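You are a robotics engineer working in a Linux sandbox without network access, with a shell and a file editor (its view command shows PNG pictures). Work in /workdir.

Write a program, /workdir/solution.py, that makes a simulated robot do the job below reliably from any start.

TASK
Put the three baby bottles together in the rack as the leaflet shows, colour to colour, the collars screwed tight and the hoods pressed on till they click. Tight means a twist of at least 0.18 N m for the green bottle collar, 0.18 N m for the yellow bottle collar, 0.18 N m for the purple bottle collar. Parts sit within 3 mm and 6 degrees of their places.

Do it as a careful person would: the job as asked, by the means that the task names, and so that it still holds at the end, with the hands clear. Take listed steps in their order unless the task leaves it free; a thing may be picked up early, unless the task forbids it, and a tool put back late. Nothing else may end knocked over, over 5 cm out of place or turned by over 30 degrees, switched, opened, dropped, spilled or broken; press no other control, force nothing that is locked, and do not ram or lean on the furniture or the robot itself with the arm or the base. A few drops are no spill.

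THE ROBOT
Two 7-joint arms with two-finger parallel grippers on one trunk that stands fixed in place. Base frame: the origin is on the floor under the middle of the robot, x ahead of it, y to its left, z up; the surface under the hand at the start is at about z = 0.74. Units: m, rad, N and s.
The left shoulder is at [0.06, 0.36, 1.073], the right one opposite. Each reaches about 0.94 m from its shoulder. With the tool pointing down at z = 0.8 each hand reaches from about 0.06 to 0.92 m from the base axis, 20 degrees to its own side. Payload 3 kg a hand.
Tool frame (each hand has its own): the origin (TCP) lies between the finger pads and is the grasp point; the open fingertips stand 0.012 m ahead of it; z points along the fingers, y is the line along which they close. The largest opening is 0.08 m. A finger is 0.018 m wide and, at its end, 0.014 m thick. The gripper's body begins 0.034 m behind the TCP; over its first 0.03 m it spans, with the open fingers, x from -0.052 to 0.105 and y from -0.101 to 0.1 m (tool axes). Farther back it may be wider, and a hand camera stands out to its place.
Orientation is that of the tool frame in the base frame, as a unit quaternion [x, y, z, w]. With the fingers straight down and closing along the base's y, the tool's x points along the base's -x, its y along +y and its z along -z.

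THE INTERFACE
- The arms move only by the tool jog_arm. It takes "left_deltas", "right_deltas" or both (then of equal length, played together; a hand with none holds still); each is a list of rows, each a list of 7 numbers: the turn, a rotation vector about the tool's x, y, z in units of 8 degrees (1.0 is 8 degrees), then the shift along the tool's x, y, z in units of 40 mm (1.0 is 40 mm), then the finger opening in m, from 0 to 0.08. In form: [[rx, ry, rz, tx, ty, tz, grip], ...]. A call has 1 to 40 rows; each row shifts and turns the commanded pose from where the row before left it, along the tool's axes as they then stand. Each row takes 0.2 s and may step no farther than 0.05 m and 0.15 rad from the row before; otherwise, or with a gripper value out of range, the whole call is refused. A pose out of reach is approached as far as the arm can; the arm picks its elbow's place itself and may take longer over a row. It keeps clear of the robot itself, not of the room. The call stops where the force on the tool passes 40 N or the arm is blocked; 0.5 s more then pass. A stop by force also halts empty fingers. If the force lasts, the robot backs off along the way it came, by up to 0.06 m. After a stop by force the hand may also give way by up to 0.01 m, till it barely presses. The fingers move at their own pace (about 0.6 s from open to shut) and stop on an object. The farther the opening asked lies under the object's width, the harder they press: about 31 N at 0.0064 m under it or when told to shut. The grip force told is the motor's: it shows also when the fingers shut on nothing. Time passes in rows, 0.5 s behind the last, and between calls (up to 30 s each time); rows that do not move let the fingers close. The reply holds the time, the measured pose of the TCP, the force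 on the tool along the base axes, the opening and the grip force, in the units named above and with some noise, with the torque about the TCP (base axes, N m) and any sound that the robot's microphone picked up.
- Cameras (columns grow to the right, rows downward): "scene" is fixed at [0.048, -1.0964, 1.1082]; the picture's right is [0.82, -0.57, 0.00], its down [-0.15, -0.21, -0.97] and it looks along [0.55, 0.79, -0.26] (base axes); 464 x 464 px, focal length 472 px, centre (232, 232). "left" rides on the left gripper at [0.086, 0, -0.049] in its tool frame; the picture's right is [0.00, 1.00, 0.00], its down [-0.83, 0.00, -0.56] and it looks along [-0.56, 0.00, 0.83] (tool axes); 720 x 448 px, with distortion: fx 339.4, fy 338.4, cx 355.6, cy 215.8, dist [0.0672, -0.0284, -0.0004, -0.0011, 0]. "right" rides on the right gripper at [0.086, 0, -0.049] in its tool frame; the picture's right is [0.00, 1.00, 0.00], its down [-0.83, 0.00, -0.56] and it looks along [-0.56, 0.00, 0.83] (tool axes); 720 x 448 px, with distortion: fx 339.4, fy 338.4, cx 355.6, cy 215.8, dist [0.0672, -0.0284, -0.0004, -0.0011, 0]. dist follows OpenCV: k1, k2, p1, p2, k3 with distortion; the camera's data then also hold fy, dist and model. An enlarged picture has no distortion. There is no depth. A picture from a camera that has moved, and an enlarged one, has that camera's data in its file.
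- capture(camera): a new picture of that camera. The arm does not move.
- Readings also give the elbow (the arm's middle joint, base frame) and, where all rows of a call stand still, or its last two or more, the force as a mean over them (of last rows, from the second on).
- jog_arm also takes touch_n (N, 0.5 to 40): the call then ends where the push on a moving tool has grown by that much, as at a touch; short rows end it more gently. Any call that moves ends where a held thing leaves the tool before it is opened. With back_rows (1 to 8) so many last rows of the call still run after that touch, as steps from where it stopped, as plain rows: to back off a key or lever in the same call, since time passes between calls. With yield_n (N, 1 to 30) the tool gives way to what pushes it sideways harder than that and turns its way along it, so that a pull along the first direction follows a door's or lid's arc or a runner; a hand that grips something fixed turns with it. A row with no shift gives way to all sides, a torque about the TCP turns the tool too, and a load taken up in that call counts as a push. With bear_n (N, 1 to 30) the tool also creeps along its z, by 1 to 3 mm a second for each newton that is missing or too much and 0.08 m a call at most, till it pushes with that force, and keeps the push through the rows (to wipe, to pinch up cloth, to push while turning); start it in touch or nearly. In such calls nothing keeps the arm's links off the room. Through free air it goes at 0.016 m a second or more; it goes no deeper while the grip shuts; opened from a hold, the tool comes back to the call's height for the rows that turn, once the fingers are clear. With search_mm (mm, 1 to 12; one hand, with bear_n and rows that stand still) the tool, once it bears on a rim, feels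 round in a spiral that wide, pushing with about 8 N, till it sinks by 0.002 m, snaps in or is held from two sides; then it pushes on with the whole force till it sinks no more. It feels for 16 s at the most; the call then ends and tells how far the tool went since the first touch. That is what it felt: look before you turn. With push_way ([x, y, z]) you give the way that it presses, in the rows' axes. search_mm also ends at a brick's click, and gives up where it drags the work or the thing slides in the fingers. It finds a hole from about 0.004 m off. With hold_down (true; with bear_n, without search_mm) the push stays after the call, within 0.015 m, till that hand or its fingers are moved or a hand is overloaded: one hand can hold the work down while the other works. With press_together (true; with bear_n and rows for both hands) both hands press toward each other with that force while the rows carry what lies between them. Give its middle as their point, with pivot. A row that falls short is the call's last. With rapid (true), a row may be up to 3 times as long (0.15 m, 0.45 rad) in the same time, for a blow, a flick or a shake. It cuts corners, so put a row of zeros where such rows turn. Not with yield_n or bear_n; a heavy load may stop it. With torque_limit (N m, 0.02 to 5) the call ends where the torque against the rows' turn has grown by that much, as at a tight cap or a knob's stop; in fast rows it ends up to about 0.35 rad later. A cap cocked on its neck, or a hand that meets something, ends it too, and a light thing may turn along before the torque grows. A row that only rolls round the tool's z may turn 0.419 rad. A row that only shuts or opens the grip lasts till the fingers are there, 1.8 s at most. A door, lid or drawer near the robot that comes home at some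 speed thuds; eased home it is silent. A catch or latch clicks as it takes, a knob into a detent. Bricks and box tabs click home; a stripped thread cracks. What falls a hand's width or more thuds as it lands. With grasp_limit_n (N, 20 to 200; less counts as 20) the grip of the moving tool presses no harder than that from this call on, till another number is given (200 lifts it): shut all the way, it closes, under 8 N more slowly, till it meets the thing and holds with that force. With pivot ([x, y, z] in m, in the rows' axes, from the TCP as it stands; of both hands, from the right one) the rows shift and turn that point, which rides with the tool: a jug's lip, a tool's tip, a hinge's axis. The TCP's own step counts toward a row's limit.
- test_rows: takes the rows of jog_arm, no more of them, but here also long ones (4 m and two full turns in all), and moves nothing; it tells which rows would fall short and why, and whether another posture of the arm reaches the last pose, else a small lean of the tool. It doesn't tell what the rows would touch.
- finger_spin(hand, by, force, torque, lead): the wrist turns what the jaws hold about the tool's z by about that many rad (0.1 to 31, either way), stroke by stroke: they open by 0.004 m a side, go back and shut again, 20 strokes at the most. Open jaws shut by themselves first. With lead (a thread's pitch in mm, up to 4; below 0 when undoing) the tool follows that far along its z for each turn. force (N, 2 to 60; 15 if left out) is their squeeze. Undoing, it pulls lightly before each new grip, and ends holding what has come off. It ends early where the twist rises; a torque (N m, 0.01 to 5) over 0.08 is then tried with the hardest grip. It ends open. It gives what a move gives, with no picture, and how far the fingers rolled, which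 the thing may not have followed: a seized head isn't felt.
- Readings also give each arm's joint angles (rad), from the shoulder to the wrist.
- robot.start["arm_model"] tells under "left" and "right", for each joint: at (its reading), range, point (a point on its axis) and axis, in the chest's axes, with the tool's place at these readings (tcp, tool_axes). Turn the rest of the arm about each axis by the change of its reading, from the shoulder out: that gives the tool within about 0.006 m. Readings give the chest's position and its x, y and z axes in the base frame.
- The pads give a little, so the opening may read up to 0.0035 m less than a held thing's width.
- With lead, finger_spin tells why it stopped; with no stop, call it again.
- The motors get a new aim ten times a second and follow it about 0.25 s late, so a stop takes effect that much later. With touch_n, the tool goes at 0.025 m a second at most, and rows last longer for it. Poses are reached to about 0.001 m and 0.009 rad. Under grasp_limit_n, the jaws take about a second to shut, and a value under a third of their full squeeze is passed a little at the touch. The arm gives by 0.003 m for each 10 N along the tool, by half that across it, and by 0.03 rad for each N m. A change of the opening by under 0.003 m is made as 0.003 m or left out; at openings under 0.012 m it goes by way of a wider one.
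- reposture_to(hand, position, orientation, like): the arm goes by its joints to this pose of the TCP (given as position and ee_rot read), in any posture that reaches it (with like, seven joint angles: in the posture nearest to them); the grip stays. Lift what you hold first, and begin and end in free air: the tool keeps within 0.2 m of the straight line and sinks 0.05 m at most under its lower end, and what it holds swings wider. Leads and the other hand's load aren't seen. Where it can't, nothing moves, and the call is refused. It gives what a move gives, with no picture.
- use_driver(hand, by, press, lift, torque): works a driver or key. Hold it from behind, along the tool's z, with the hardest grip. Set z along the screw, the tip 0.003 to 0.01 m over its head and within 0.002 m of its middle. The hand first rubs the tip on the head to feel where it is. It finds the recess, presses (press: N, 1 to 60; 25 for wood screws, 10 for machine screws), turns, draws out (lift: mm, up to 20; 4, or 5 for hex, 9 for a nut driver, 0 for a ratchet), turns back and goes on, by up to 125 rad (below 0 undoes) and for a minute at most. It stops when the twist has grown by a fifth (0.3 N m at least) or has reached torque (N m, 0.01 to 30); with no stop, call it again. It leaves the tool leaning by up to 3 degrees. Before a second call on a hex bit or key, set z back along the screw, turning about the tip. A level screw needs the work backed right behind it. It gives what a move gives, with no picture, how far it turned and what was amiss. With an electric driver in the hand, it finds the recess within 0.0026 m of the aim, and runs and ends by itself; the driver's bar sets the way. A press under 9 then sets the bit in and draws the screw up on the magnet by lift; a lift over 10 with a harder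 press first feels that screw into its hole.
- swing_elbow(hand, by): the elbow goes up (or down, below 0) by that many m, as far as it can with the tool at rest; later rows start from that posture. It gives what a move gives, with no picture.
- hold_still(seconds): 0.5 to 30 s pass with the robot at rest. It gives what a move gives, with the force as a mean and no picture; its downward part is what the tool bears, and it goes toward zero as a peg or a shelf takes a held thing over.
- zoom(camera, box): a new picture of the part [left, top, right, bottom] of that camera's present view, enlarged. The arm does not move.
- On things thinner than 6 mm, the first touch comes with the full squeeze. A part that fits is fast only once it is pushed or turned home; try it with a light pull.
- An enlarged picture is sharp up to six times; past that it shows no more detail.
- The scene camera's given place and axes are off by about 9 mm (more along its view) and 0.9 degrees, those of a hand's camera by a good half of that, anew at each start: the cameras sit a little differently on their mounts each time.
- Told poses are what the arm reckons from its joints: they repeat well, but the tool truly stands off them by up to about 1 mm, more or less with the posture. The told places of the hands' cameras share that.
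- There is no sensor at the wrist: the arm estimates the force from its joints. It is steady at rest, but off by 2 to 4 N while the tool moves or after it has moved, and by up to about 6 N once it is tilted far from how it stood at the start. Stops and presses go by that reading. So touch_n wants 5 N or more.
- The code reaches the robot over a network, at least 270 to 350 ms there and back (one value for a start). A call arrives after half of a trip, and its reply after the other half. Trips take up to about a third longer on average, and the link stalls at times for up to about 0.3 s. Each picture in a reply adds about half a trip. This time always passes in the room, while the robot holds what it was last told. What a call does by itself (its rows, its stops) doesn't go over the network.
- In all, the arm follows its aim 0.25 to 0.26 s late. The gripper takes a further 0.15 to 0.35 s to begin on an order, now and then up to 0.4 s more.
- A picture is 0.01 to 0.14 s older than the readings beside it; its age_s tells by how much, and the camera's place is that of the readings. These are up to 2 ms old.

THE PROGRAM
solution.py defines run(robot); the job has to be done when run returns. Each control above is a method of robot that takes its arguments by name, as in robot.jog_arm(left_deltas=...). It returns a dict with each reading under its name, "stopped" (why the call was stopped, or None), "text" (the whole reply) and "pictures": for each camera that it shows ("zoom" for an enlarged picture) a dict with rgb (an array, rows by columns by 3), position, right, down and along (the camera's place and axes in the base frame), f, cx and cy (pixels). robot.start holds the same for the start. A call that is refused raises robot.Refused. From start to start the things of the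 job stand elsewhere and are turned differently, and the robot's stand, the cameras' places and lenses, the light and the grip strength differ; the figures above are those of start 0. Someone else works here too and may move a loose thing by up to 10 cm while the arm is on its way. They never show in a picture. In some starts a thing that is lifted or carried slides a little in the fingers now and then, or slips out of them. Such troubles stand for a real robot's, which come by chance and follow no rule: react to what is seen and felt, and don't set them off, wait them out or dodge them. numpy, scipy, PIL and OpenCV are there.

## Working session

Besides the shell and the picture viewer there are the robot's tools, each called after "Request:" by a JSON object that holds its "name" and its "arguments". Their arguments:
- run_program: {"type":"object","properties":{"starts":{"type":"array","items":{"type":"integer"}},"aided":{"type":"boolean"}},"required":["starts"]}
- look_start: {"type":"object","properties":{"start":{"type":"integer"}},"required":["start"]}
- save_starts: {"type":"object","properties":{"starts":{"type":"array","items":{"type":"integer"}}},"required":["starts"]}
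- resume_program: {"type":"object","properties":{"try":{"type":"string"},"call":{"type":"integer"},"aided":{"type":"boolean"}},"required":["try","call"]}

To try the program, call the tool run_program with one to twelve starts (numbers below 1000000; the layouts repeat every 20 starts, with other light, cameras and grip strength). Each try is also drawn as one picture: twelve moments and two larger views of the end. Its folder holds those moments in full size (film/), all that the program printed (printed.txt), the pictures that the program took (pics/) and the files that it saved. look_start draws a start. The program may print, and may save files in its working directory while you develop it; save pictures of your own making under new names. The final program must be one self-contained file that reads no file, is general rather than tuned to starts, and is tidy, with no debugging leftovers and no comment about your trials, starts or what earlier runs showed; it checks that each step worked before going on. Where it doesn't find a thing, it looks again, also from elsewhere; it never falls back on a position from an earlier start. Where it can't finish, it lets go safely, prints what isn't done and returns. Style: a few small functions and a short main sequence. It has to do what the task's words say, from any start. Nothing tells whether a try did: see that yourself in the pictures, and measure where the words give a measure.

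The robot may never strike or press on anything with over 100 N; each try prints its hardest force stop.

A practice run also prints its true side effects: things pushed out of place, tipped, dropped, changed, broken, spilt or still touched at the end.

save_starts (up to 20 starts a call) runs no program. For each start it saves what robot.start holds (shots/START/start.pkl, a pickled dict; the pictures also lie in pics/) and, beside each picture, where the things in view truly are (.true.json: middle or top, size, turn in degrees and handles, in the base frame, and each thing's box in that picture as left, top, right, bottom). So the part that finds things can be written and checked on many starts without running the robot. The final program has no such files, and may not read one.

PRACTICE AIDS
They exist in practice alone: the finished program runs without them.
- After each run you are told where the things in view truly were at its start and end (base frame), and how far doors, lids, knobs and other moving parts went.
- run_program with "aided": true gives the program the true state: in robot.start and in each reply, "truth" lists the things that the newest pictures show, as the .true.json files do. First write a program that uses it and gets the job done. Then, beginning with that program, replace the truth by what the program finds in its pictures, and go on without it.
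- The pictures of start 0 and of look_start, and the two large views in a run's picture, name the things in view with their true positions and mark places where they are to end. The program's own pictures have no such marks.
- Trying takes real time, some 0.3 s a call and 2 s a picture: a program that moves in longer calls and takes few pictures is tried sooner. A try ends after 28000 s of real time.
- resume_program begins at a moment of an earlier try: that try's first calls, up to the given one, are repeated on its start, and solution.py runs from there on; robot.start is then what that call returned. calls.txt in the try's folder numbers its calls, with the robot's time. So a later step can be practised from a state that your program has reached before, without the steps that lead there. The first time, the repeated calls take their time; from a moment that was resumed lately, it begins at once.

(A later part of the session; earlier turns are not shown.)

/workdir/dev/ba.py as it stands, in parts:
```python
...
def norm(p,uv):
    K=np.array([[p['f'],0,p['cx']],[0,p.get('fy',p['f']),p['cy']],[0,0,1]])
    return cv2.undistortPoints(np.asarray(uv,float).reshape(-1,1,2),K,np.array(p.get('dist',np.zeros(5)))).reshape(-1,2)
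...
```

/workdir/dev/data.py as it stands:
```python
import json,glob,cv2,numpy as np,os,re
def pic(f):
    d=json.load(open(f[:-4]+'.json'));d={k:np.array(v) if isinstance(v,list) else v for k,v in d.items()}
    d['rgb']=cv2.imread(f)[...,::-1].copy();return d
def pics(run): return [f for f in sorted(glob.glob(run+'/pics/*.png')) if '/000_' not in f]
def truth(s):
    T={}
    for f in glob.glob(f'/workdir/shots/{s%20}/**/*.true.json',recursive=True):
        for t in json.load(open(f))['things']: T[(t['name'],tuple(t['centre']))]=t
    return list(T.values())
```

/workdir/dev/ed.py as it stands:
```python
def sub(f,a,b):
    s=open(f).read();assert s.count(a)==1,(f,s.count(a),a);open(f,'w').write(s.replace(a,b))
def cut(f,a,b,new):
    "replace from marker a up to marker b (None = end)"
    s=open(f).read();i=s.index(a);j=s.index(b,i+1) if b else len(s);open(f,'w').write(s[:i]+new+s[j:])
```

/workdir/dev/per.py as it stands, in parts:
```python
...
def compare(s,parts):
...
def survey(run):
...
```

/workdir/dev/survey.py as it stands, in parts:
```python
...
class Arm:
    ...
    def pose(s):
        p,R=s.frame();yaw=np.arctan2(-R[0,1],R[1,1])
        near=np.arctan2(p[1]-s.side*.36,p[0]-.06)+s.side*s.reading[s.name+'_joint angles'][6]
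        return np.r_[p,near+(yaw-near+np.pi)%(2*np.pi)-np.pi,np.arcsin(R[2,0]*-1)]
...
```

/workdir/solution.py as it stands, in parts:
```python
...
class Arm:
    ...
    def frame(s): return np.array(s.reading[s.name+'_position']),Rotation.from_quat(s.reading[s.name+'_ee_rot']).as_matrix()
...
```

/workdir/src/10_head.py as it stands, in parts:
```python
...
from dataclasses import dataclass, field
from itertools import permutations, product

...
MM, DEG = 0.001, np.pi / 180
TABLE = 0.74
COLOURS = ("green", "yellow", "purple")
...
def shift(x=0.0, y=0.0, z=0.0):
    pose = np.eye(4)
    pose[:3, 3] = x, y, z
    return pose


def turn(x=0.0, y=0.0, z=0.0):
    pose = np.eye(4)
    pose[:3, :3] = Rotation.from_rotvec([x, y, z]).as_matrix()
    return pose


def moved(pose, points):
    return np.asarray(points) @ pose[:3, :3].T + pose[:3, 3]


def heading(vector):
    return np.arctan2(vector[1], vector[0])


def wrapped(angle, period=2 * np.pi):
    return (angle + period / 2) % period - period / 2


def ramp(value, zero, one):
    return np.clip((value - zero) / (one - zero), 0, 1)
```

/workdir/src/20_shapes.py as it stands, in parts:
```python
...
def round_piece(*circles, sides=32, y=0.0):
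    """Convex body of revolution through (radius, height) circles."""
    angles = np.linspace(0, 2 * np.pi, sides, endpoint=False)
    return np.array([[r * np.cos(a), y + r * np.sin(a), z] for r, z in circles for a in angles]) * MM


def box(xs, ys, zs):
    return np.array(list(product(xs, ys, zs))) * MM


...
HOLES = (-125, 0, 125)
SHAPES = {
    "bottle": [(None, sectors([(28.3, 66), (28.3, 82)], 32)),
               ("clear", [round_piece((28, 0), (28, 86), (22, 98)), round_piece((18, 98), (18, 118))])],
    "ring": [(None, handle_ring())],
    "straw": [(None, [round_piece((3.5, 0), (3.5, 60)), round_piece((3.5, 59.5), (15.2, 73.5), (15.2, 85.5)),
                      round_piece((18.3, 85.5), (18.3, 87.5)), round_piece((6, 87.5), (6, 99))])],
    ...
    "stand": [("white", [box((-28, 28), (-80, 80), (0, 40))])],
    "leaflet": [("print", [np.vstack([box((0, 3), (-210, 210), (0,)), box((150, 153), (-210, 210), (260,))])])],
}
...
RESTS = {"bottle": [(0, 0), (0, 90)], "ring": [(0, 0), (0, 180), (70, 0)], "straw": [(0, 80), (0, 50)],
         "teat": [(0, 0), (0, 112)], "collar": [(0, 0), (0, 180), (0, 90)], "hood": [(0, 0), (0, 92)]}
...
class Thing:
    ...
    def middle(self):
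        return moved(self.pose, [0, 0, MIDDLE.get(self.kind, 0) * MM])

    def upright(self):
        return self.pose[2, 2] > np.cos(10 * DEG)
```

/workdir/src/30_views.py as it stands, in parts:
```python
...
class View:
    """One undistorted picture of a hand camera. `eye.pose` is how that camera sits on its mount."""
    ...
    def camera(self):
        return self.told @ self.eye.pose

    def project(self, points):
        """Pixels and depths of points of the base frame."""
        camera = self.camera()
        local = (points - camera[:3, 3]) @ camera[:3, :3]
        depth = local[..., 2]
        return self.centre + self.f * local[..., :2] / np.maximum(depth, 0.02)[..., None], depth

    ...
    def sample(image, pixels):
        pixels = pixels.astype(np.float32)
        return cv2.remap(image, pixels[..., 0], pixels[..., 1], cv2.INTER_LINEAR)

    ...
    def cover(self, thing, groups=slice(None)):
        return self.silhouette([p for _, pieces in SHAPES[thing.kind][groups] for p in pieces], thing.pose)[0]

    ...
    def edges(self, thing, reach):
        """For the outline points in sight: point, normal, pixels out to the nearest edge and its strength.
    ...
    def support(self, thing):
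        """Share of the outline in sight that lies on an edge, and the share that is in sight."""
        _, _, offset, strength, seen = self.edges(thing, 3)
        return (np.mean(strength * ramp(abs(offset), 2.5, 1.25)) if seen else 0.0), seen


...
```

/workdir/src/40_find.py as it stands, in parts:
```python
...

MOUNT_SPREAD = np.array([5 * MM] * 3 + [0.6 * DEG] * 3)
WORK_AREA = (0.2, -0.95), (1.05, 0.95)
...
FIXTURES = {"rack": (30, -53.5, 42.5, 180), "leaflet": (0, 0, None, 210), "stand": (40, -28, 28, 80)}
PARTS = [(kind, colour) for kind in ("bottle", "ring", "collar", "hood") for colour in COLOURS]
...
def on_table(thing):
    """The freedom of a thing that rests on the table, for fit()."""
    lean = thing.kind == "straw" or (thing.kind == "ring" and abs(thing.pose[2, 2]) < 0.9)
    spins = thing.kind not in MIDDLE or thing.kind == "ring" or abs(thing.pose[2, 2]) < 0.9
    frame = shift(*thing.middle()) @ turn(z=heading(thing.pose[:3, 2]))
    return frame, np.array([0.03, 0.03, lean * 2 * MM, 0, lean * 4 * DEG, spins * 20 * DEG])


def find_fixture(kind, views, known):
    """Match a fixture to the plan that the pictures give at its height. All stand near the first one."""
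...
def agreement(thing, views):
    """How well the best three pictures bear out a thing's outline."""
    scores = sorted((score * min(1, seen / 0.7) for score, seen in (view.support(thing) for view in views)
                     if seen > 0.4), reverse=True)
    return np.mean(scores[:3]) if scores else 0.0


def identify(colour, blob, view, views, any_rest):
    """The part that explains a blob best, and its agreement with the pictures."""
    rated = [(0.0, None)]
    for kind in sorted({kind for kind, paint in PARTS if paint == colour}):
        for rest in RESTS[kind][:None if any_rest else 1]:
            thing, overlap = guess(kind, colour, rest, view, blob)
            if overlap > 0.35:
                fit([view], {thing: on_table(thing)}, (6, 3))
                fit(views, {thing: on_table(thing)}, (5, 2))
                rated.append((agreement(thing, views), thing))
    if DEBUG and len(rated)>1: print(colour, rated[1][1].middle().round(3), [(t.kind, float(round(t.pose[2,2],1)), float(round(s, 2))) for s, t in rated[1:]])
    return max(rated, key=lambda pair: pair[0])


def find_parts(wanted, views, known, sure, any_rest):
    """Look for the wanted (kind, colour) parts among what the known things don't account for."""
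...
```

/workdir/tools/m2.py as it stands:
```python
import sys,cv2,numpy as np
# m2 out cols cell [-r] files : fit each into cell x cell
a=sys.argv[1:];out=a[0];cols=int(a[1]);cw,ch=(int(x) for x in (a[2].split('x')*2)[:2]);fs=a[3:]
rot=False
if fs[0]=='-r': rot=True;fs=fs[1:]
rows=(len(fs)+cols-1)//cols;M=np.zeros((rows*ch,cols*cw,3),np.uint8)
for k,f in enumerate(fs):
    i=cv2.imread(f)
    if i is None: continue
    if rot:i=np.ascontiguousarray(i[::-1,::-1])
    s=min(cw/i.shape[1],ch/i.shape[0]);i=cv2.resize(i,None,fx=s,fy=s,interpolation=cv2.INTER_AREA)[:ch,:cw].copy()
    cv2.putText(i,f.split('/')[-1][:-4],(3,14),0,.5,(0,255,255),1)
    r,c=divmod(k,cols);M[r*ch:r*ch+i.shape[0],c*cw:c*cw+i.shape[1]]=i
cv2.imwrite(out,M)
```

View /workdir/view/c.png

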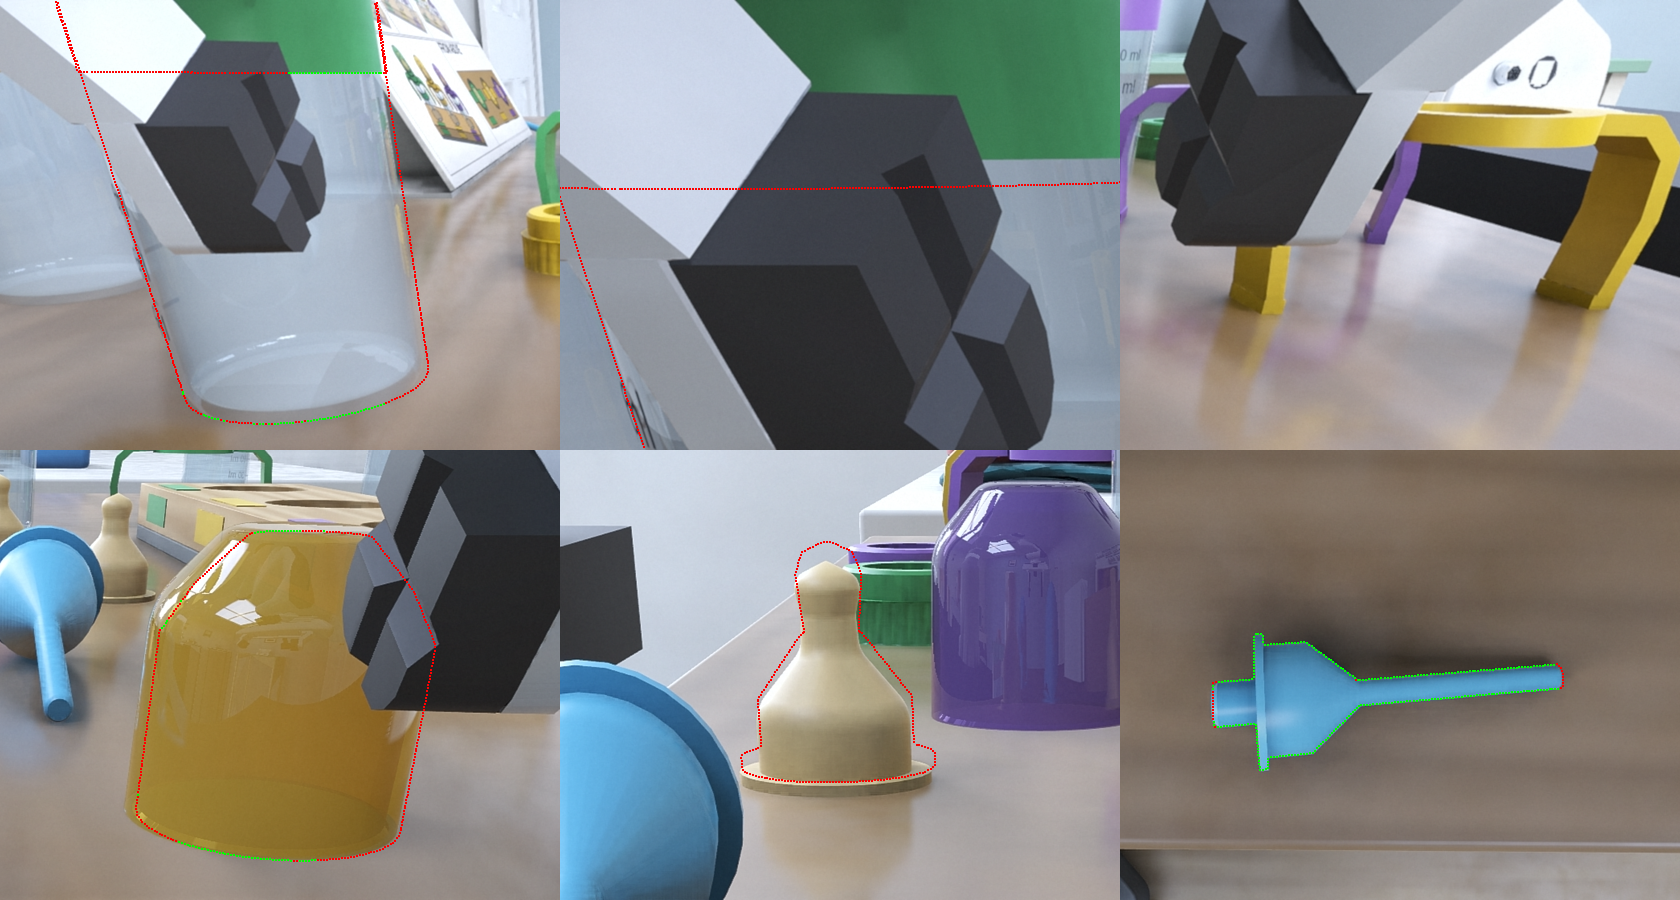

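```bash
cd /workdir; python - <<'E'
exec(open('/workdir/dev/ed.py').read())
sub('src/20_shapes.py','round_piece((28, 0), (28, 86), (22, 98))','round_piece((25, 0), (28, 3), (28, 86), (22, 98))')
sub('src/40_find.py','[5 * MM] * 3 + [0.6 * DEG] * 3','[5 * MM, 5 * MM, 8 * MM] + [0.6 * DEG] * 3')
E
cat > /tmp/f2.py <<'E'
exec(open('dev/per.py').read())
for s in map(int,sys.argv[1:]):
    t0=time.time();eyes,V,known,parts=survey(f'runs/021_start{s}')
    print(s,compare(s,parts),'min agree %.2f %.2f'%(min(agreement(p,V) for p in parts if p.kind!='bottle'),min([1]+[agreement(p,V) for p in parts if p.kind=='bottle'])),round(time.time()-t0,1))
    for p in parts:
        if p.kind=='straw':
            n=moved(p.pose,[0,0,.095]);d=n[:2]-[.06,-.36]
            if np.hypot(*d)>.7 or p.pose[2,2]>.3: print('    nub',n,'R %.3f'%np.hypot(*d),'tip dir rel. radial %.0f'%np.degrees(wrapped(heading(-p.pose[:3,2])-heading(d))),'tilt %.0f'%np.degrees(np.arccos(p.pose[2,2])))
    pickle.dump([(t.kind,t.colour,t.pose) for t in known+parts],open(f'dev/lay{s%20}.pkl','wb'))
E
(python /tmp/f2.py 22 23 24 25 26 > /tmp/o1 & python /tmp/f2.py 27 28 29 30 31 > /tmp/o2; wait); cat /tmp/o1 /tmp/o2; python - <<'E'
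import sys;sys.path[:0]=['/workdir/dev']
from data import *
print([t for t in truth(0) if 'straw' in t['name']][0])
E
python tools/m2.py view/s.png 2 720x448 -r shots/17/pics/*right.png shots/17/pics/*scene.png
```

```text
22 n=18 rms [0.8 0.6 0.3] [] min agree 0.90 0.66 20.0
    nub [ 0.8507 -0.3782  0.7594] R 0.791 tip dir rel. radial -125 tilt 80
23 n=18 rms [0.4 0.5 0.5] [] min agree 0.86 0.76 14.9
24 n=18 rms [0.6 0.4 0.5] [] min agree 0.94 0.62 17.3
    nub [ 0.8685 -0.5194  0.7593] R 0.824 tip dir rel. radial 145 tilt 81
25 n=18 rms [0.6 0.5 0.2] [] min agree 0.89 0.79 10.3
    nub [ 0.7746 -0.3772  0.7593] R 0.715 tip dir rel. radial -8 tilt 80
26 n=18 rms [0.8 2.4 0.5] ['vent straw [-1.1  3.  -0.4]', 'vent straw [-1.1  3.1 -1. ]', 'vent straw [-0.6  2.7 -1.6]'] min agree 0.90 0.64 17.8
    nub [ 0.7468 -0.5834  0.7585] R 0.722 tip dir rel. radial -163 tilt 80
27 n=18 rms [0.6 0.7 0.2] [] min agree 0.85 0.62 18.9
    nub [ 0.849  -0.5839  0.7607] R 0.820 tip dir rel. radial 16 tilt 80
28 n=18 rms [1.  0.3 0.3] [] min agree 0.84 0.77 12.3
    nub [ 0.7925 -0.5884  0.7595] R 0.767 tip dir rel. radial 179 tilt 81
29 n=18 rms [0.8 0.7 0.1] [] min agree 0.94 0.67 20.3
    nub [ 0.7927 -0.6535  0.7611] R 0.789 tip dir rel. radial 15 tilt 79
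30 n=18 rms [0.8 0.5 0.5] [] min agree 0.85 0.67 20.8
31 n=17 rms [0.4 0.4 0.5] [] min agree 0.90 0.71 20.6
    nub [ 0.6556 -0.4355  0.806 ] R 0.600 tip dir rel. radial 16 tilt 47
{'name': 'vent straw', 'centre': [0.346, -0.535, 0.752], 'size': [0.037, 0.037, 0.099], 'yaw': -177.0, 'tilt': 80, 'foot_top_z': [0.722, 0.781]}
```

```bash
cd /workdir; for r in 014 016 017; do echo "== $r"; sed -n '/^def run/,$p' runs/${r}_start0/solution.py | cut -c1-220; done; grep -v TRUTH runs/014_start0/printed.txt | cut -c1-250 | tail -14; tail -12 runs/017_start0/printed.txt | cut -c1-420
```

```text
== 014
def run(robot):
    b=B(robot);h='right';b.grip[h]=0.055;up=np.array([0,0,1.])
    P=np.array([.5908,-.0757,.8775])
    b.go(h,(P,DOWN),(P,rz(D(90))@DOWN));b.jaw(h,0);a=90
    r=b.go(h,(P-up*.009,rz(D(a))@DOWN),step=.003);print('push',*short(r,h))
    for i in range(22):
        a-=8
        r=b.go(h,(P-up*.009,rz(D(a))@DOWN));print(*short(r,h),T(b,h))
    print(*short(b.go(h,(P,rz(D(a))@DOWN)),h));b.jaw(h,.055);print(T(b,h));save(b,h,'done')
== 016
def run(robot):
    b=B(robot);h='right';b.grip[h]=0.0;up=np.array([0,0,1.])
    P=np.array([.5915,-.076,.8765])
    def st(tag):
        r=b.last;print(tag,r[h+'_position'],r[h+'_ft_force'],r[h+'_gripper_width'],np.round(np.degrees(Rot.from_matrix(b.pose(h)[1]@DOWN.T).as_rotvec()),1),r['stopped'])
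    for F in (14,20,26,30):
        for i in range(8):
            if b.last[h+'_ft_force'][2]<3: break
            b.call('jog_arm',right_deltas=[[0,0,0,0,0,-max(.001,b.last[h+'_ft_force'][2]/3500)/.04,0]])
        st('unl');b.jaw(h,.058);sync(b,h);st('open')
        b.go(h,(P,DOWN),(P,rz(D(80))@DOWN));st('back');b.jaw(h,0);st('shut')
        if b.last[h+'_gripper_width']<.039: T(b,h);return
        k=dict(bear_n=F) if F else {}
        b.call('jog_arm',right_deltas=[[0,0,0,0,0,0,0]]*8,**k);st('bear')
        t0=T(b,h);M=[];FZ=[]
        for i in range(12):
            if b.last[h+'_gripper_width']<.039: st('lost');T(b,h);return
            r=b.call('jog_arm',right_deltas=[[0,0,.75,0,0,0,0]]*2,**k);M.append(r[h+'_moment'][2]);FZ.append(r[h+'_ft_force'][2])
            if len(short(r,h))>5: print(short(r,h))
        print(F,np.round(np.mean(FZ),1),'M',np.round(np.mean(M),3),M,t0,T(b,h));st('end')
== 017
def run(robot):
    b=B(robot);h='right';b.grip[h]=0.06;up=np.array([0,0,1.])
    G=np.array([.5915,-.076,.864]);P=np.array([.635,-.678,.74])
    b.go(h,(G+up*.11,b.cmd[h][1]),(G+up*.11,DOWN),(P+up*.23,DOWN),(P+up*.08,DOWN));settle(b,h,P+up*.08,DOWN)
    b.go(h,(P+up*.027,DOWN),step=.01);say(b.jaw(h,0,grasp_limit_n=200),h);save(b,h,'a_hood')
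    b.go(h,(P+up*.24,DOWN),(G+up*.12,DOWN),(G+up*.08,DOWN));settle(b,h,G+up*.075,DOWN);save(b,h,'b_over');T(b,h)
    say(b.go(h,(G+up*.02,DOWN),step=.004,touch_n=6),h);T(b,h);save(b,h,'c_touch')
    for F in (6,10,14,18,22,26):
        say(b.call('jog_arm',right_deltas=[[0,0,0,0,0,0,0]]*6,bear_n=F),h);T(b,h)
    save(b,h,'d_on')
    for i in range(12):
        say(b.call('jog_arm',right_deltas=[[0,0,0,0,0,-.0015/.04,0]]),h) if i>5 else b.call('jog_arm',right_deltas=[[0,0,0,0,0,-.0015/.04,0]])
    T(b,h)
0.8761 13.6 0.03 1.8 0.041 [(0.806, 119.0), (0.826, 90.0), (0.861, 48.0)]
0.8757 12.5 0.14 -6.0 0.041 [(0.806, 119.0), (0.826, 90.0), (0.861, 40.0)]
0.8755 11.9 0.14 -14.1 0.041 [(0.806, 119.0), (0.826, 89.0), (0.861, 32.0)]
0.8753 10.7 0.18 -22.1 0.041 [(0.806, 119.0), (0.826, 89.0), (0.861, 24.0)]
0.8754 11.0 0.34 -29.7 0.041 [(0.806, 112.0), (0.826, 83.0), (0.861, 16.0)]
0.8755 8.8 0.27 -37.7 0.041 [(0.806, 104.0), (0.826, 75.0), (0.861, 8.0)]
0.8756 9.2 0.29 -45.6 0.041 [(0.806, 97.0), (0.826, 67.0), (0.861, 0.0)]
0.8756 11.4 0.28 -53.5 0.041 [(0.806, 89.0), (0.826, 59.0), (0.861, -8.0)]
0.8757 8.5 0.15 -61.8 0.041 [(0.806, 80.0), (0.826, 51.0), (0.861, -16.0)]
0.8756 10.6 0.26 -69.6 0.041 [(0.806, 72.0), (0.826, 43.0), (0.861, -24.0)]
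0.8756 9.9 0.13 -77.7 0.041 [(0.806, 64.0), (0.826, 35.0), (0.861, -32.0)]
0.8756 8.8 0.07 -85.8 0.041 [(0.806, 56.0), (0.826, 27.0), (0.861, -40.0)]
0.8774 -2.3 -0.07 -86.1 0.041
[(0.807, 56.0), (0.827, 26.0), (0.862, -40.0)]
[('collar', [0.594, -0.075, 0.863], -41.0, 1), ('e hood', [0.594, -0.075, 0.889], 47.0, 1)]
   >> [] [0.5934, -0.0745, 0.8915] F [-5.9, -1.1, 24.4] M [-0.36, -0.11, 0.01] 0.0471 30.9 316.0
[('collar', [0.594, -0.075, 0.863], -41.0, 1), ('e hood', [0.594, -0.075, 0.889], 47.0, 1)]
   >> [] [0.5935, -0.0745, 0.8914] F [-6.5, -0.8, 25.9] M [-0.31, -0.07, 0.01] 0.0471 30.8 318.7
[('collar', [0.594, -0.075, 0.863], -41.0, 1), ('e hood', [0.595, -0.075, 0.889], 47.0, 1)]
   >> [] [0.593, -0.0752, 0.8914] F [-0.6, 1.9, 6.8] M [-0.15, -0.16, 0.13] 0.0471 31.3 327.3
   >> [] [0.593, -0.0753, 0.8914] F [-0.1, 2.2, 4.7] M [-0.12, -0.18, 0.13] 0.0471 30.8 328.3
   >> [] [0.5927, -0.0761, 0.8915] F [0.6, 1.6, 1.3] M [-0.04, -0.12, 0.13] 0.0471 30.4 329.4
   >> [] [0.5926, -0.076, 0.8919] F [-0.1, 2.3, -1.4] M [-0.23, -0.06, 0.08] 0.0471 30.9 330.4
   >> [] [0.5925, -0.0759, 0.8944] F [0.9, 2.3, -0.9] M [-0.18, 0.04, 0.01] 0.0471 31.2 331.5
   >> [] [0.5925, -0.0762, 0.8959] F [0.6, 1.2, -1.4] M [-0.07, 0.0, -0.05] 0.0471 30.9 332.5
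[('collar', [0.593, -0.076, 0.867], -41.0, 1), ('e hood', [0.593, -0.076, 0.893], 47.0, 1)]
```

```bash
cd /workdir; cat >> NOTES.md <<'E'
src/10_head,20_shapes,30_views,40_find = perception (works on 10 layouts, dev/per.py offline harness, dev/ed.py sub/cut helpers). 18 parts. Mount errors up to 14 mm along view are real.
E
python - <<'E'
exec(open('/workdir/dev/ed.py').read())
sub('src/20_shapes.py','''[("print", [np.vstack([box((0, 3), (-210, 210), (0,)), box((150, 153), (-210, 210), (260,))])])]''',
'''[("print", [np.vstack([box((x, x + 3), (-210, 210), (x * 1.73,)) for x in (foot, foot + 15)])
                           for foot in range(0, 150, 15)])]''')
E
cat > src/50_arm.py <<'E'

# ---------------------------------------------------------------- the arms
# A stance is (x, y, z, yaw, tilt) of a tool whose jaws close level. At yaw 0 and tilt 0 the fingers
# point down with the camera on the robot's side; tilt swings them away from the camera.

UP = np.array([0, 0, 1.0, 0, 0])
HIGH = TABLE + 0.38  # above everything on the table
WIDE_OPEN = 0.08


class Trouble(Exception):
    """A step didn't work as it should."""


def tool_pose(stance):
    return shift(*stance[:3]) @ turn(z=stance[3]) @ turn(y=np.pi - stance[4])


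def stance_of(tool, near_yaw):
    yaw = heading(tool[:3, 1]) - np.pi / 2
    return np.array([*tool[:3, 3], near_yaw + wrapped(yaw - near_yaw), np.arctan2(-tool[2, 0], -tool[2, 2])])


class Arm:
    def __init__(self, robot, name):
        self.robot, self.name, self.side = robot, name, 1 if name == "left" else -1
        model = robot.start["arm_model"][name]
        self.shoulder, self.roll_range = np.add(robot.start["chest position"], model["point"][0]), model["range"][6]
        self.home = np.array([0.36, self.side * 0.58, HIGH, 0, 0])
        self.reply, self.opening, self.eye = robot.start, WIDE_OPEN, Eye()
        self.load = self.grip = None  # the thing held, and its pose in the tool frame

    def read(self, what):
        return np.array(self.reply[f"{self.name}_{what}"])

    def tool(self):
        return shift(*self.read("position")) @ turn(*Rotation.from_quat(self.read("ee_rot")).as_rotvec())

    def stance(self):
        tool = self.tool()
        return stance_of(tool, heading(tool[:3, 3] - self.shoulder) + self.side * self.read("joint angles")[6])

    def yaw_range(self, position):
        """Between which yaws the wrist can roll with the tool at a position."""
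        rolls = np.sort(self.side * np.array(self.roll_range)) + [0.2, -0.2]
        return heading(position[:3] - self.shoulder) + rolls

    def slack(self, stance):
        """How far the arm is from the ends of its reach at a stance; below 0 if it is beyond them."""
        tool = tool_pose(stance)
        flange = moved(tool, [0, 0, -0.207])
        along = (flange - self.shoulder) @ tool[:3, 2]
        wrist = np.hypot(along, np.sqrt(np.sum((flange - self.shoulder) ** 2) - along ** 2) - 0.088)
        low, high = self.yaw_range(flange)
        return min(0.715 - wrist, wrist - 0.2) if low < stance[3] < high else -1

    def rows(self, stances, step, spin):
        tool, last, rows = self.tool(), self.stance(), []
        for goal in stances:
            change = goal - last
            count = int(np.ceil(max(np.linalg.norm(change[:3]) / step, np.hypot(*change[3:]) / spin, 1)))
            for share in np.arange(1, count + 1) / count:
                after = tool_pose(last + share * change)
                row = np.linalg.inv(tool) @ after
                rows.append([*Rotation.from_matrix(row[:3, :3]).as_rotvec() / (8 * DEG), *row[:3, 3] / 0.04])
                tool = after
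            last = goal
        return rows

    def deltas(self, rows):
        return {f"{self.name}_deltas": [[*map(float, row), float(self.opening)] for row in rows]}

    def reaches(self, *stances):
        return "fall short" not in self.robot.test_rows(**self.deltas(self.rows(stances, 0.2, 0.6)))["text"]

    def jog(self, rows, **options):
        """Play rows; tells whether they ran to their end."""
        for first in range(0, len(rows), 40):
            self.reply = self.robot.jog_arm(**self.deltas(rows[first:first + 40]), **options)
            if self.load:
                self.load.pose = self.tool() @ self.grip
                if self.opening == 0 and self.read("gripper_width") < 0.003:
                    raise Trouble(f"the {self.load} left the fingers")
            if self.reply["stopped"]:
                return False
        return True

    def move(self, *stances):
        """Go through stances in free air."""
        for _ in range(3):
            if not self.jog(self.rows(stances, 0.045, 0.14)):
                raise Trouble(f"the {self.name} arm was stopped: {self.reply['stopped']}")
            error = self.stance() - stances[-1]
            if np.linalg.norm(error[:3]) < 3 * MM and np.hypot(*error[3:]) < 0.8 * DEG:
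                return
            stances = stances[-1:]
        raise Trouble(f"the {self.name} arm fell short")

    def nudge(self, vector, step=0.02, **options):
        """Shift the tool by a vector of the base frame."""
        count = int(np.ceil(max(np.linalg.norm(vector) / step, 1)))
        return self.jog([[0, 0, 0, *np.dot(vector, self.tool()[:3, :3]) / count / 0.04]] * count, **options)

    def roll(self, angle, step=0.4, **options):
        """Turn the tool about its own axis, clockwise as seen from above."""
        count = int(np.ceil(max(abs(angle) / step, 1)))
        return self.jog([[0, 0, angle / count / (8 * DEG), 0, 0, 0]] * count, **options)

    def wait(self, rows=1, **options):
        return self.jog([[0] * 6] * rows, **options)

    def ease_off(self):
        """Rise until the tool no longer pushes down."""
        for _ in range(5):
            push = self.read("ft_force")[2]
            if push > 4:
                self.nudge([0, 0, push / 2800])

    def shut(self, squeeze):
        """Close the jaws; tells how wide they stay."""
        self.opening = 0
        self.wait(grasp_limit_n=squeeze)
        return float(self.read("gripper_width"))

    def open(self, opening):
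        self.load, self.opening = None, opening
        self.wait()

    def look(self):
        picture = self.robot.capture(camera=self.name)["pictures"][self.name]
        return View(picture, self.eye, self.tool(), float(self.read("gripper_width")))

E
cat > src/60_plan.py <<'E'

# ---------------------------------------------------------------- planning

@dataclass
class Handling:
    """In mm and N: where the pads take a part and how it goes on, by heights above the bottle's foot."""
    pads: float      # height of the pads' middle on the part
    widths: tuple    # between which the jaws stop on it
    opening: float   # of the jaws as they come and go
    squeeze: float
    lead: float      # height on the part of the rim that has to find its way
    entry: float     # the part's foot when that rim arrives
    seat: float      # the part's foot when it is in place


HANDLING = {"bottle": Handling(109, (32, 39), 60, 200, 0, 22, 0),
            "ring": Handling(47, (48, 53), 72, 200, 44, 74, 54),
            "straw": Handling(89.5, (4, 13), 48, 200, 73, 50, 32.5),
            "teat": Handling(13, (15, 30), 52, 20, 0, 131, 120),
            "collar": Handling(14, (40, 49), 66, 200, 0, 122, 111),
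            "hood": Handling(22, (40, 49), 66, 20, 0, 124, 116)}
HOVER = 0.06
MARGINS = np.array([3, 6, 10, 16, 25]) * MM


@cache
def hand_points(opening):
    """Points on the faces of the hand that look along the fingers."""
    half = opening / 2 / MM
    faces = [(-9, 9, half + 14, 12), (-10, 10, half + 19, -2), (-11, 11, half + 27, -16), (-19, 19, 101, -34),
             (-52, -30, 17, -45), (75, 110, 13, -49), (30, 75, 6, -68), (-45, 45, 100, -108), (-80, 80, 80, -170)]
    return np.vstack([box(np.linspace(x0, x1, int((x1 - x0) / cell) + 2), np.linspace(-y, y, int(2 * y / cell) + 2), (z,))
                      for x0, x1, y, z in faces for cell in [6 if z > -60 else 20]])


class Relief:
    """Height map of some things on the table, widened by each of the MARGINS."""
    CELL, CORNER, SIZE = 2.5 * MM, np.array([-0.05, -1.2]), (560, 960)

    def __init__(self, things):
        self.top = np.zeros(self.SIZE, np.float32)
        pieces = [moved(thing.pose, piece) for thing in things for _, group in SHAPES[thing.kind] for piece in group]
        for piece in sorted(pieces, key=lambda piece: piece[:, 2].max()):
            outline = cv2.convexHull(np.column_stack(self.cells(piece)[::-1]))
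            cv2.fillConvexPoly(self.top, outline, float(piece[:, 2].max()))
        sizes = 2 * np.round(MARGINS / self.CELL).astype(int) + 1
        self.widened = [np.maximum(TABLE + 2 * MM, min(margin, 8 * MM) +
                                   cv2.dilate(self.top, cv2.getStructuringElement(cv2.MORPH_ELLIPSE, (size, size))))
                        for margin, size in zip(MARGINS, sizes)]

    def cells(self, points):
        cells = np.round((points[:, :2] - self.CORNER) / self.CELL)
        return tuple(np.clip(cells, 0, np.subtract(self.SIZE, 1)).astype(np.int32).T)

    def depth(self, points, level=-1):
        """How deep points dip into the widened relief; below 0 if they are clear of it."""
        return np.max(self.widened[level][self.cells(points)] - points[:, 2])

    def clearance(self, stance, opening):
        """The widest margin that the hand keeps at a stance, and on its way straight down to it."""
        points = moved(tool_pose(stance), hand_points(opening))
        return max([0] + [margin for level, margin in enumerate(MARGINS) if self.depth(points, level) < 0])


def lean(grip):
    """The tilt of the tool at which a held part stands upright."""
    return np.arctan2(-grip[0, 2], -grip[2, 2])


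def stance_with(point, place, yaw, tilt):
    """The stance that brings a point of the tool frame to a place."""
    return np.array([*(place - moved(tool_pose([0, 0, 0, yaw, tilt]), point)), yaw, tilt])


def grasps(thing):
    """Ways to take a part: the stance, its cost, and whether the part can go onto the bottle in that grip."""
    standing, pads = abs(thing.pose[2, 2]) > 0.9, HANDLING[thing.kind].pads * MM
    if not standing:
        yaws = [(heading(thing.pose[:3, 2]) + half, 0) for half in (0, np.pi)]
    elif thing.kind == "ring":
        yaws = [(heading(thing.pose[:3, 0]) + half + skew * DEG, abs(skew) / 30)
                for half in (0, np.pi) for skew in (-30, -15, 0, 15, 30)]
    else:
        yaws = [(yaw, 0) for yaw in np.arange(0, 360, 15) * DEG]
    for (yaw, cost), tilt in product(yaws, np.array([0, -15, 15, -25, 25, -35, 35, -45]) * DEG):
        slant = lean(np.linalg.inv(tool_pose([0, 0, 0, yaw, tilt])) @ thing.pose)
        if thing.kind == "straw":
            if abs(slant) < 85 * DEG:
                knob = pads + 12 * MM * np.cos(slant) + 9 * MM * abs(np.sin(slant))
                yield (stance_with([0, 0, 0], moved(thing.pose, [0, 0, knob]), yaw, tilt),
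                       abs(slant - 40 * DEG), abs(slant) < 58 * DEG)
            if abs(abs(slant) - 90 * DEG) < 50 * DEG:
                yield stance_with([0, 0, 9 * MM], moved(thing.pose, [0, 0, 44 * MM]), yaw, tilt), 1 + abs(tilt), False
        else:
            ready = (thing.upright() and tilt == 0) if standing else abs(slant) < 58 * DEG
            yield stance_with([0, 0, 3 * MM], moved(thing.pose, [0, 0, pads]), yaw, tilt), cost + 2 * abs(tilt), ready


def ranked(arm, options, relief, opening):
    """Of (stance, cost) options, those that an arm reaches clear of the relief, the best first."""
    found = []
    for (stance, cost), turns in product(options, (-1, 0, 1)):
        stance = np.array([*stance[:3], wrapped(stance[3]) + 2 * np.pi * turns, stance[4]])
        slack = min(arm.slack(stance), arm.slack(stance + UP * HOVER))
        clearance = relief.clearance(stance, opening) if slack > 0 else 0
        if clearance:
            twist = abs(stance[3] - heading(stance[:3] - arm.shoulder))
            found.append((cost + 0.15 * twist + 8 * MM / clearance + 30 * max(0, 0.025 - slack), stance))
    return sorted(found, key=lambda option: option[0])

E
cat > src/70_job.py <<'E'

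# ---------------------------------------------------------------- the table and what is on it

class Bench:
    """What is known about the table, and the moves that depend on it."""

    def __init__(self, robot):
        self.arms = [Arm(robot, name) for name in ("left", "right")]
        self.fitter = self.rack = self.safe_area = None
        self.fixtures, self.loose, self.fitted, self.seats = [], [], [], {}

    def things(self):
        return self.fixtures + self.loose + self.fitted

    def missing(self):
        parts = list(PARTS)
        for thing in self.loose + self.fitted:
            parts.remove((thing.kind, thing.colour))
        return parts

    def relief(self, without=None):
        """The relief, without one thing and whatever it sits on."""
        return Relief([thing for thing in self.things() if thing is not without and not (
            without and thing in self.fitted and np.linalg.norm((thing.middle() - without.middle())[:2]) < 0.015)])

    def travel(self, arm, goal):
        """Go to a stance over the top of everything on the way, with the other arm out of the way."""
        for other in self.arms:
            if other is not arm and goal is not arm.home and np.linalg.norm(other.stance() - other.home) > 0.05:
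                self.travel(other, other.home)
        start, points = arm.stance(), hand_points(WIDE_OPEN)
        if arm.load:
            points = np.vstack([points, Thing(arm.load.kind, None, arm.grip).corners()])
        relief = Relief([thing for thing in self.things() if thing is not arm.load])
        count = int(np.linalg.norm((goal - start) * [1, 1, 0, 0.1, 0.1]) / 0.015) + 2
        height = max(start[2], goal[2], *(stance[2] + relief.depth(moved(tool_pose(stance), points)) + 0.012
                                          for stance in np.linspace(start, goal, count)))
        arm.move(start + UP * (height - start[2]), goal + UP * (height - goal[2]), goal)

    def look_from_above(self, arm, place, yaw):
        stance = np.array([place[0] - 0.1 * np.cos(yaw), place[1] - 0.1 * np.sin(yaw), HIGH, yaw, -15 * DEG])
        for _ in range(12):
            stance[3] = np.clip(stance[3], *arm.yaw_range(stance) + [0.3, -0.3])
            if arm.slack(stance) < 0.03:
                stance[:2] += 0.15 * (arm.shoulder[:2] + [0.45, 0] - stance[:2])
        self.travel(arm, stance)
        if arm.opening < WIDE_OPEN:
            arm.open(WIDE_OPEN)
        return arm.look()

    def fit_all(self, views, reaches):
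        """Find how the cameras sit on their mounts, along with the places of all that they show."""
        unknowns = {thing: on_table(thing) for thing in self.things() if thing.kind != "leaflet"}
        fit(views, {**unknowns, **{view.eye: (None, MOUNT_SPREAD) for view in views}}, reaches)

    def find_rack(self, views):
        for spread in (0, 0.3, 0.55):
            for arm in self.arms:
                views.append(self.look_from_above(arm, (0.6, arm.side * (0.08 + spread)), 0))
            rack, score = find_fixture("rack", views, [])
            if score > 0.4:
                return rack
        raise Trouble("the rack is nowhere to be seen")

    def survey(self):
        """Find the rack, the other fixtures and the parts."""
        for arm in self.arms:
            arm.move(arm.stance() + UP * max(0, HIGH - arm.stance()[2]))
        views = []
        centre = self.find_rack(views).middle()
        self.fitter = min(self.arms, key=lambda arm: np.linalg.norm(arm.shoulder - centre))
        for arm in sorted(self.arms, key=lambda arm: arm is self.fitter):
            for ahead, aside, yaw in ((-0.03, 0.36, 0), (0.1, 0.36, -80), (0.05, 0.33, 70)):
                views.append(self.look_from_above(arm, centre[:2] + [ahead, arm.side * aside], arm.side * yaw * DEG))
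        for kind in FIXTURES:
            fixture, score = find_fixture(kind, views, self.fixtures)
            if score > 0.3 or kind == "rack":
                self.fixtures.append(fixture)
        self.rack = self.fixtures[0]
        for sure, any_rest in ((0.75, False), (0.7, False), (0.6, True)):
            self.fit_all(views, (8, 5, 3))
            for arm in self.arms:
                arm.eye.blur = 17
            self.loose += find_parts(self.missing(), views, self.things(), sure, any_rest)
        self.fit_all(views, (3, 2))
        if self.missing():
            self.search()
        self.safe_area = cv2.convexHull(np.float32([thing.middle()[:2] for thing in self.things()]))

    def study_rack(self):
        """From close above the rack, refine the fitter's camera and tell each hole's colour by its tag."""
        arm, views, centre = self.fitter, [], self.rack.middle()
        low, high = arm.yaw_range(centre)
        for yaw in np.linspace(low + 0.15, high - 0.15, 4):
            self.travel(arm, np.array([*centre[:2], TABLE + 0.2, yaw, 0]))
            views.append(arm.look())

        def tag_score(choice):
            tags = moved(choice[0], box((-43,), HOLES, (30,)))
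            return sum(view.sample(view.paint[colour] * view.open, view.project(tag[None, None])[0]).item()
                       for view in views for tag, colour in zip(tags, choice[1]))

        either_way = self.rack.pose, self.rack.pose @ shift(-11 * MM) @ turn(z=np.pi)
        self.rack.pose, colours = max(product(either_way, permutations(COLOURS)), key=tag_score)
        if tag_score((self.rack.pose, colours)) < 4:
            raise Trouble("the rack's tags can't be read")
        self.fit_all(views, (8, 4, 2))
        arm.eye.blur = 9
        self.seats = {colour: self.rack.pose @ shift(0, y * MM, 8 * MM) for colour, y in zip(colours, HOLES)}

    def review(self, views, sure=0.8, any_rest=False):
        """Follow up parts that are missing or have been moved."""
        gone = [thing for thing in self.loose if absent(thing, views)]
        wanted = self.missing() + [(thing.kind, thing.colour) for thing in self.loose]
        for new in find_parts(wanted, views, [thing for thing in self.things() if thing not in gone], sure, any_rest):
            twins = [thing for thing in self.loose if (thing.kind, thing.colour) == (new.kind, new.colour)
                     and np.linalg.norm(thing.middle() - new.middle()) < 0.14]
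            if (new.kind, new.colour) in self.missing():
                self.loose.append(new)
            elif twins:
                min(twins, key=lambda thing: (thing not in gone, np.linalg.norm(thing.middle() - new.middle()))).pose = new.pose

    def search(self, near=None):
        """Look for missing parts from above: where one was last seen, then all over the table."""
        centre = self.rack.middle()[:2]
        places = [] if near is None else [near[:2]]
        places += [centre + offset for offset in ((-0.15, 0), (-0.1, -0.45), (0.15, -0.4), (0.15, 0.4), (-0.1, 0.4))]
        for place in places:
            arm = min(self.arms, key=lambda arm: np.linalg.norm(arm.shoulder[:2] - place) - 0.15 * (arm is self.fitter))
            ahead = heading(place - arm.shoulder[:2])
            views = [self.look_from_above(arm, place, ahead + angle * DEG) for angle in (45, -45)]
            for sure in (0.8, 0.6):
                self.review(views, sure, any_rest=True)
                if not self.missing():
                    return

E
cat > src/80_steps.py <<'E'

# ---------------------------------------------------------------- taking and placing parts

def first_in_reach(arm, options):
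    return next((stance for _, stance in options[:8] if arm.reaches(stance + UP * 2 * HOVER, stance)), None)


def grasp_options(arm, thing, relief, to_fit):
    options = [(stance, cost) for stance, cost, ready in grasps(thing) if ready or not to_fit]
    return ranked(arm, options, relief, HANDLING[thing.kind].opening * MM)


def follow(thing, view):
    """Refine the place of a part on the table; tells whether it is still about there."""
    seen = Thing(thing.kind, thing.colour, thing.pose)
    fit([view], {seen: on_table(seen)}, (14, 8, 4, 2))
    LOG("follow", seen, view)
    if agreement(seen, [view]) < 0.5 or np.linalg.norm(seen.middle() - thing.middle()) > 0.012:
        return False
    thing.pose = seen.pose
    return True


def pick(bench, arm, thing, stance):
    """Look at a part from just above its grasp, take it and lift it."""
    handling, grip = HANDLING[thing.kind], np.linalg.inv(tool_pose(stance)) @ thing.pose
    arm.opening = handling.opening * MM
    bench.travel(arm, stance + UP * HOVER)
    view = arm.look()
    if not follow(thing, view):
        bench.loose.remove(thing)
        bench.review([view])
        raise Trouble(f"the {thing} isn't where it was")
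    bench.review([view])
    stance = stance_of(thing.pose @ np.linalg.inv(grip), stance[3])
    if not bench.relief(without=thing).clearance(stance, arm.opening):
        raise Trouble(f"something is in the way of the {thing}")
    arm.move(stance + UP * (HOVER - 0.015))
    for above in (8 * MM, 0):
        if not arm.nudge(stance[:3] + [0, 0, above] - arm.read("position"), step=5 * MM, touch_n=9):
            raise Trouble(f"the hand met something over the {thing}")
    width = arm.shut(handling.squeeze) / MM
    if not handling.widths[0] < width < handling.widths[1]:
        raise Trouble(f"the jaws stopped at {width:.0f} mm on the {thing}")
    grip = np.linalg.inv(arm.tool()) @ thing.pose
    arm.load, arm.grip = thing, shift(y=-moved(grip, [0, 0, handling.pads * MM])[1]) @ grip
    arm.nudge([0, 0, 0.025], step=0.01)
    LOG("picked", thing, arm)


def check_grip(arm):
    """See how the part now sits in the fingers."""
    thing, view, tool = arm.load, arm.look(), arm.tool()
    expected = thing.pose
    spread = np.array([2 * MM, 0.5 * MM, 1 * MM, 0.5 * DEG, 2 * DEG, (thing.kind == "ring") * DEG])
    fit([view], {thing: (tool, spread)}, (12, 6, 3, 2))
    LOG("grip", thing, view, arm, expected)
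    if view.support(thing)[0] < 0.4:
        thing.pose = expected
    arm.grip = np.linalg.inv(tool) @ thing.pose
    return view


def put_down_stance(thing, grip, spot, yaw, tilt):
    """The stance in which a held part rests on the table at a spot."""
    held = Thing(thing.kind, None, tool_pose([0, 0, 0, yaw, tilt]) @ grip)
    return np.array([*(spot - held.middle()[:2]), TABLE - held.corners()[:, 2].min(), yaw, tilt])


def resting_tilt(grip, rest):
    return min((wrapped(lean(grip) + sign * rest[1] * DEG) for sign in (-1, 1)), key=abs)


def free_spots(bench, relief, arm):
    """Places on the table with room around them that this arm and the fitter reach, the best first."""
    room = cv2.distanceTransform((relief.top == 0).astype(np.uint8), cv2.DIST_L2, 5) * relief.CELL
    spots = np.array([spot for spot in product(np.arange(0.3, 0.9, 0.02), np.arange(-0.8, 0.8, 0.02))
                      if cv2.pointPolygonTest(bench.safe_area, spot, True) > -0.005])
    spans = np.array([np.linalg.norm(spots - a.shoulder[:2], axis=1) for a in (arm, bench.fitter)])
    cost = -np.minimum(room[relief.cells(spots)], 0.1) + np.sum(ramp(abs(spans - 0.55), 0.15, 0.45), axis=0) * 0.15
    cost += 0.02 * np.linalg.norm(spots - bench.rack.middle()[:2], axis=1)
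    return spots[np.argsort(cost)]


def plan_pass(bench, thing):
    """How to put a part where the fitter can take it as it needs: arm, grasp, spot, rest and yaw."""
    relief, opening = bench.relief(without=thing), HANDLING[thing.kind].opening * MM
    options = sorted(((cost, arm.name, arm, stance) for arm in bench.arms
                      for cost, stance in grasp_options(arm, thing, relief, False)[:8]), key=lambda option: option[:2])
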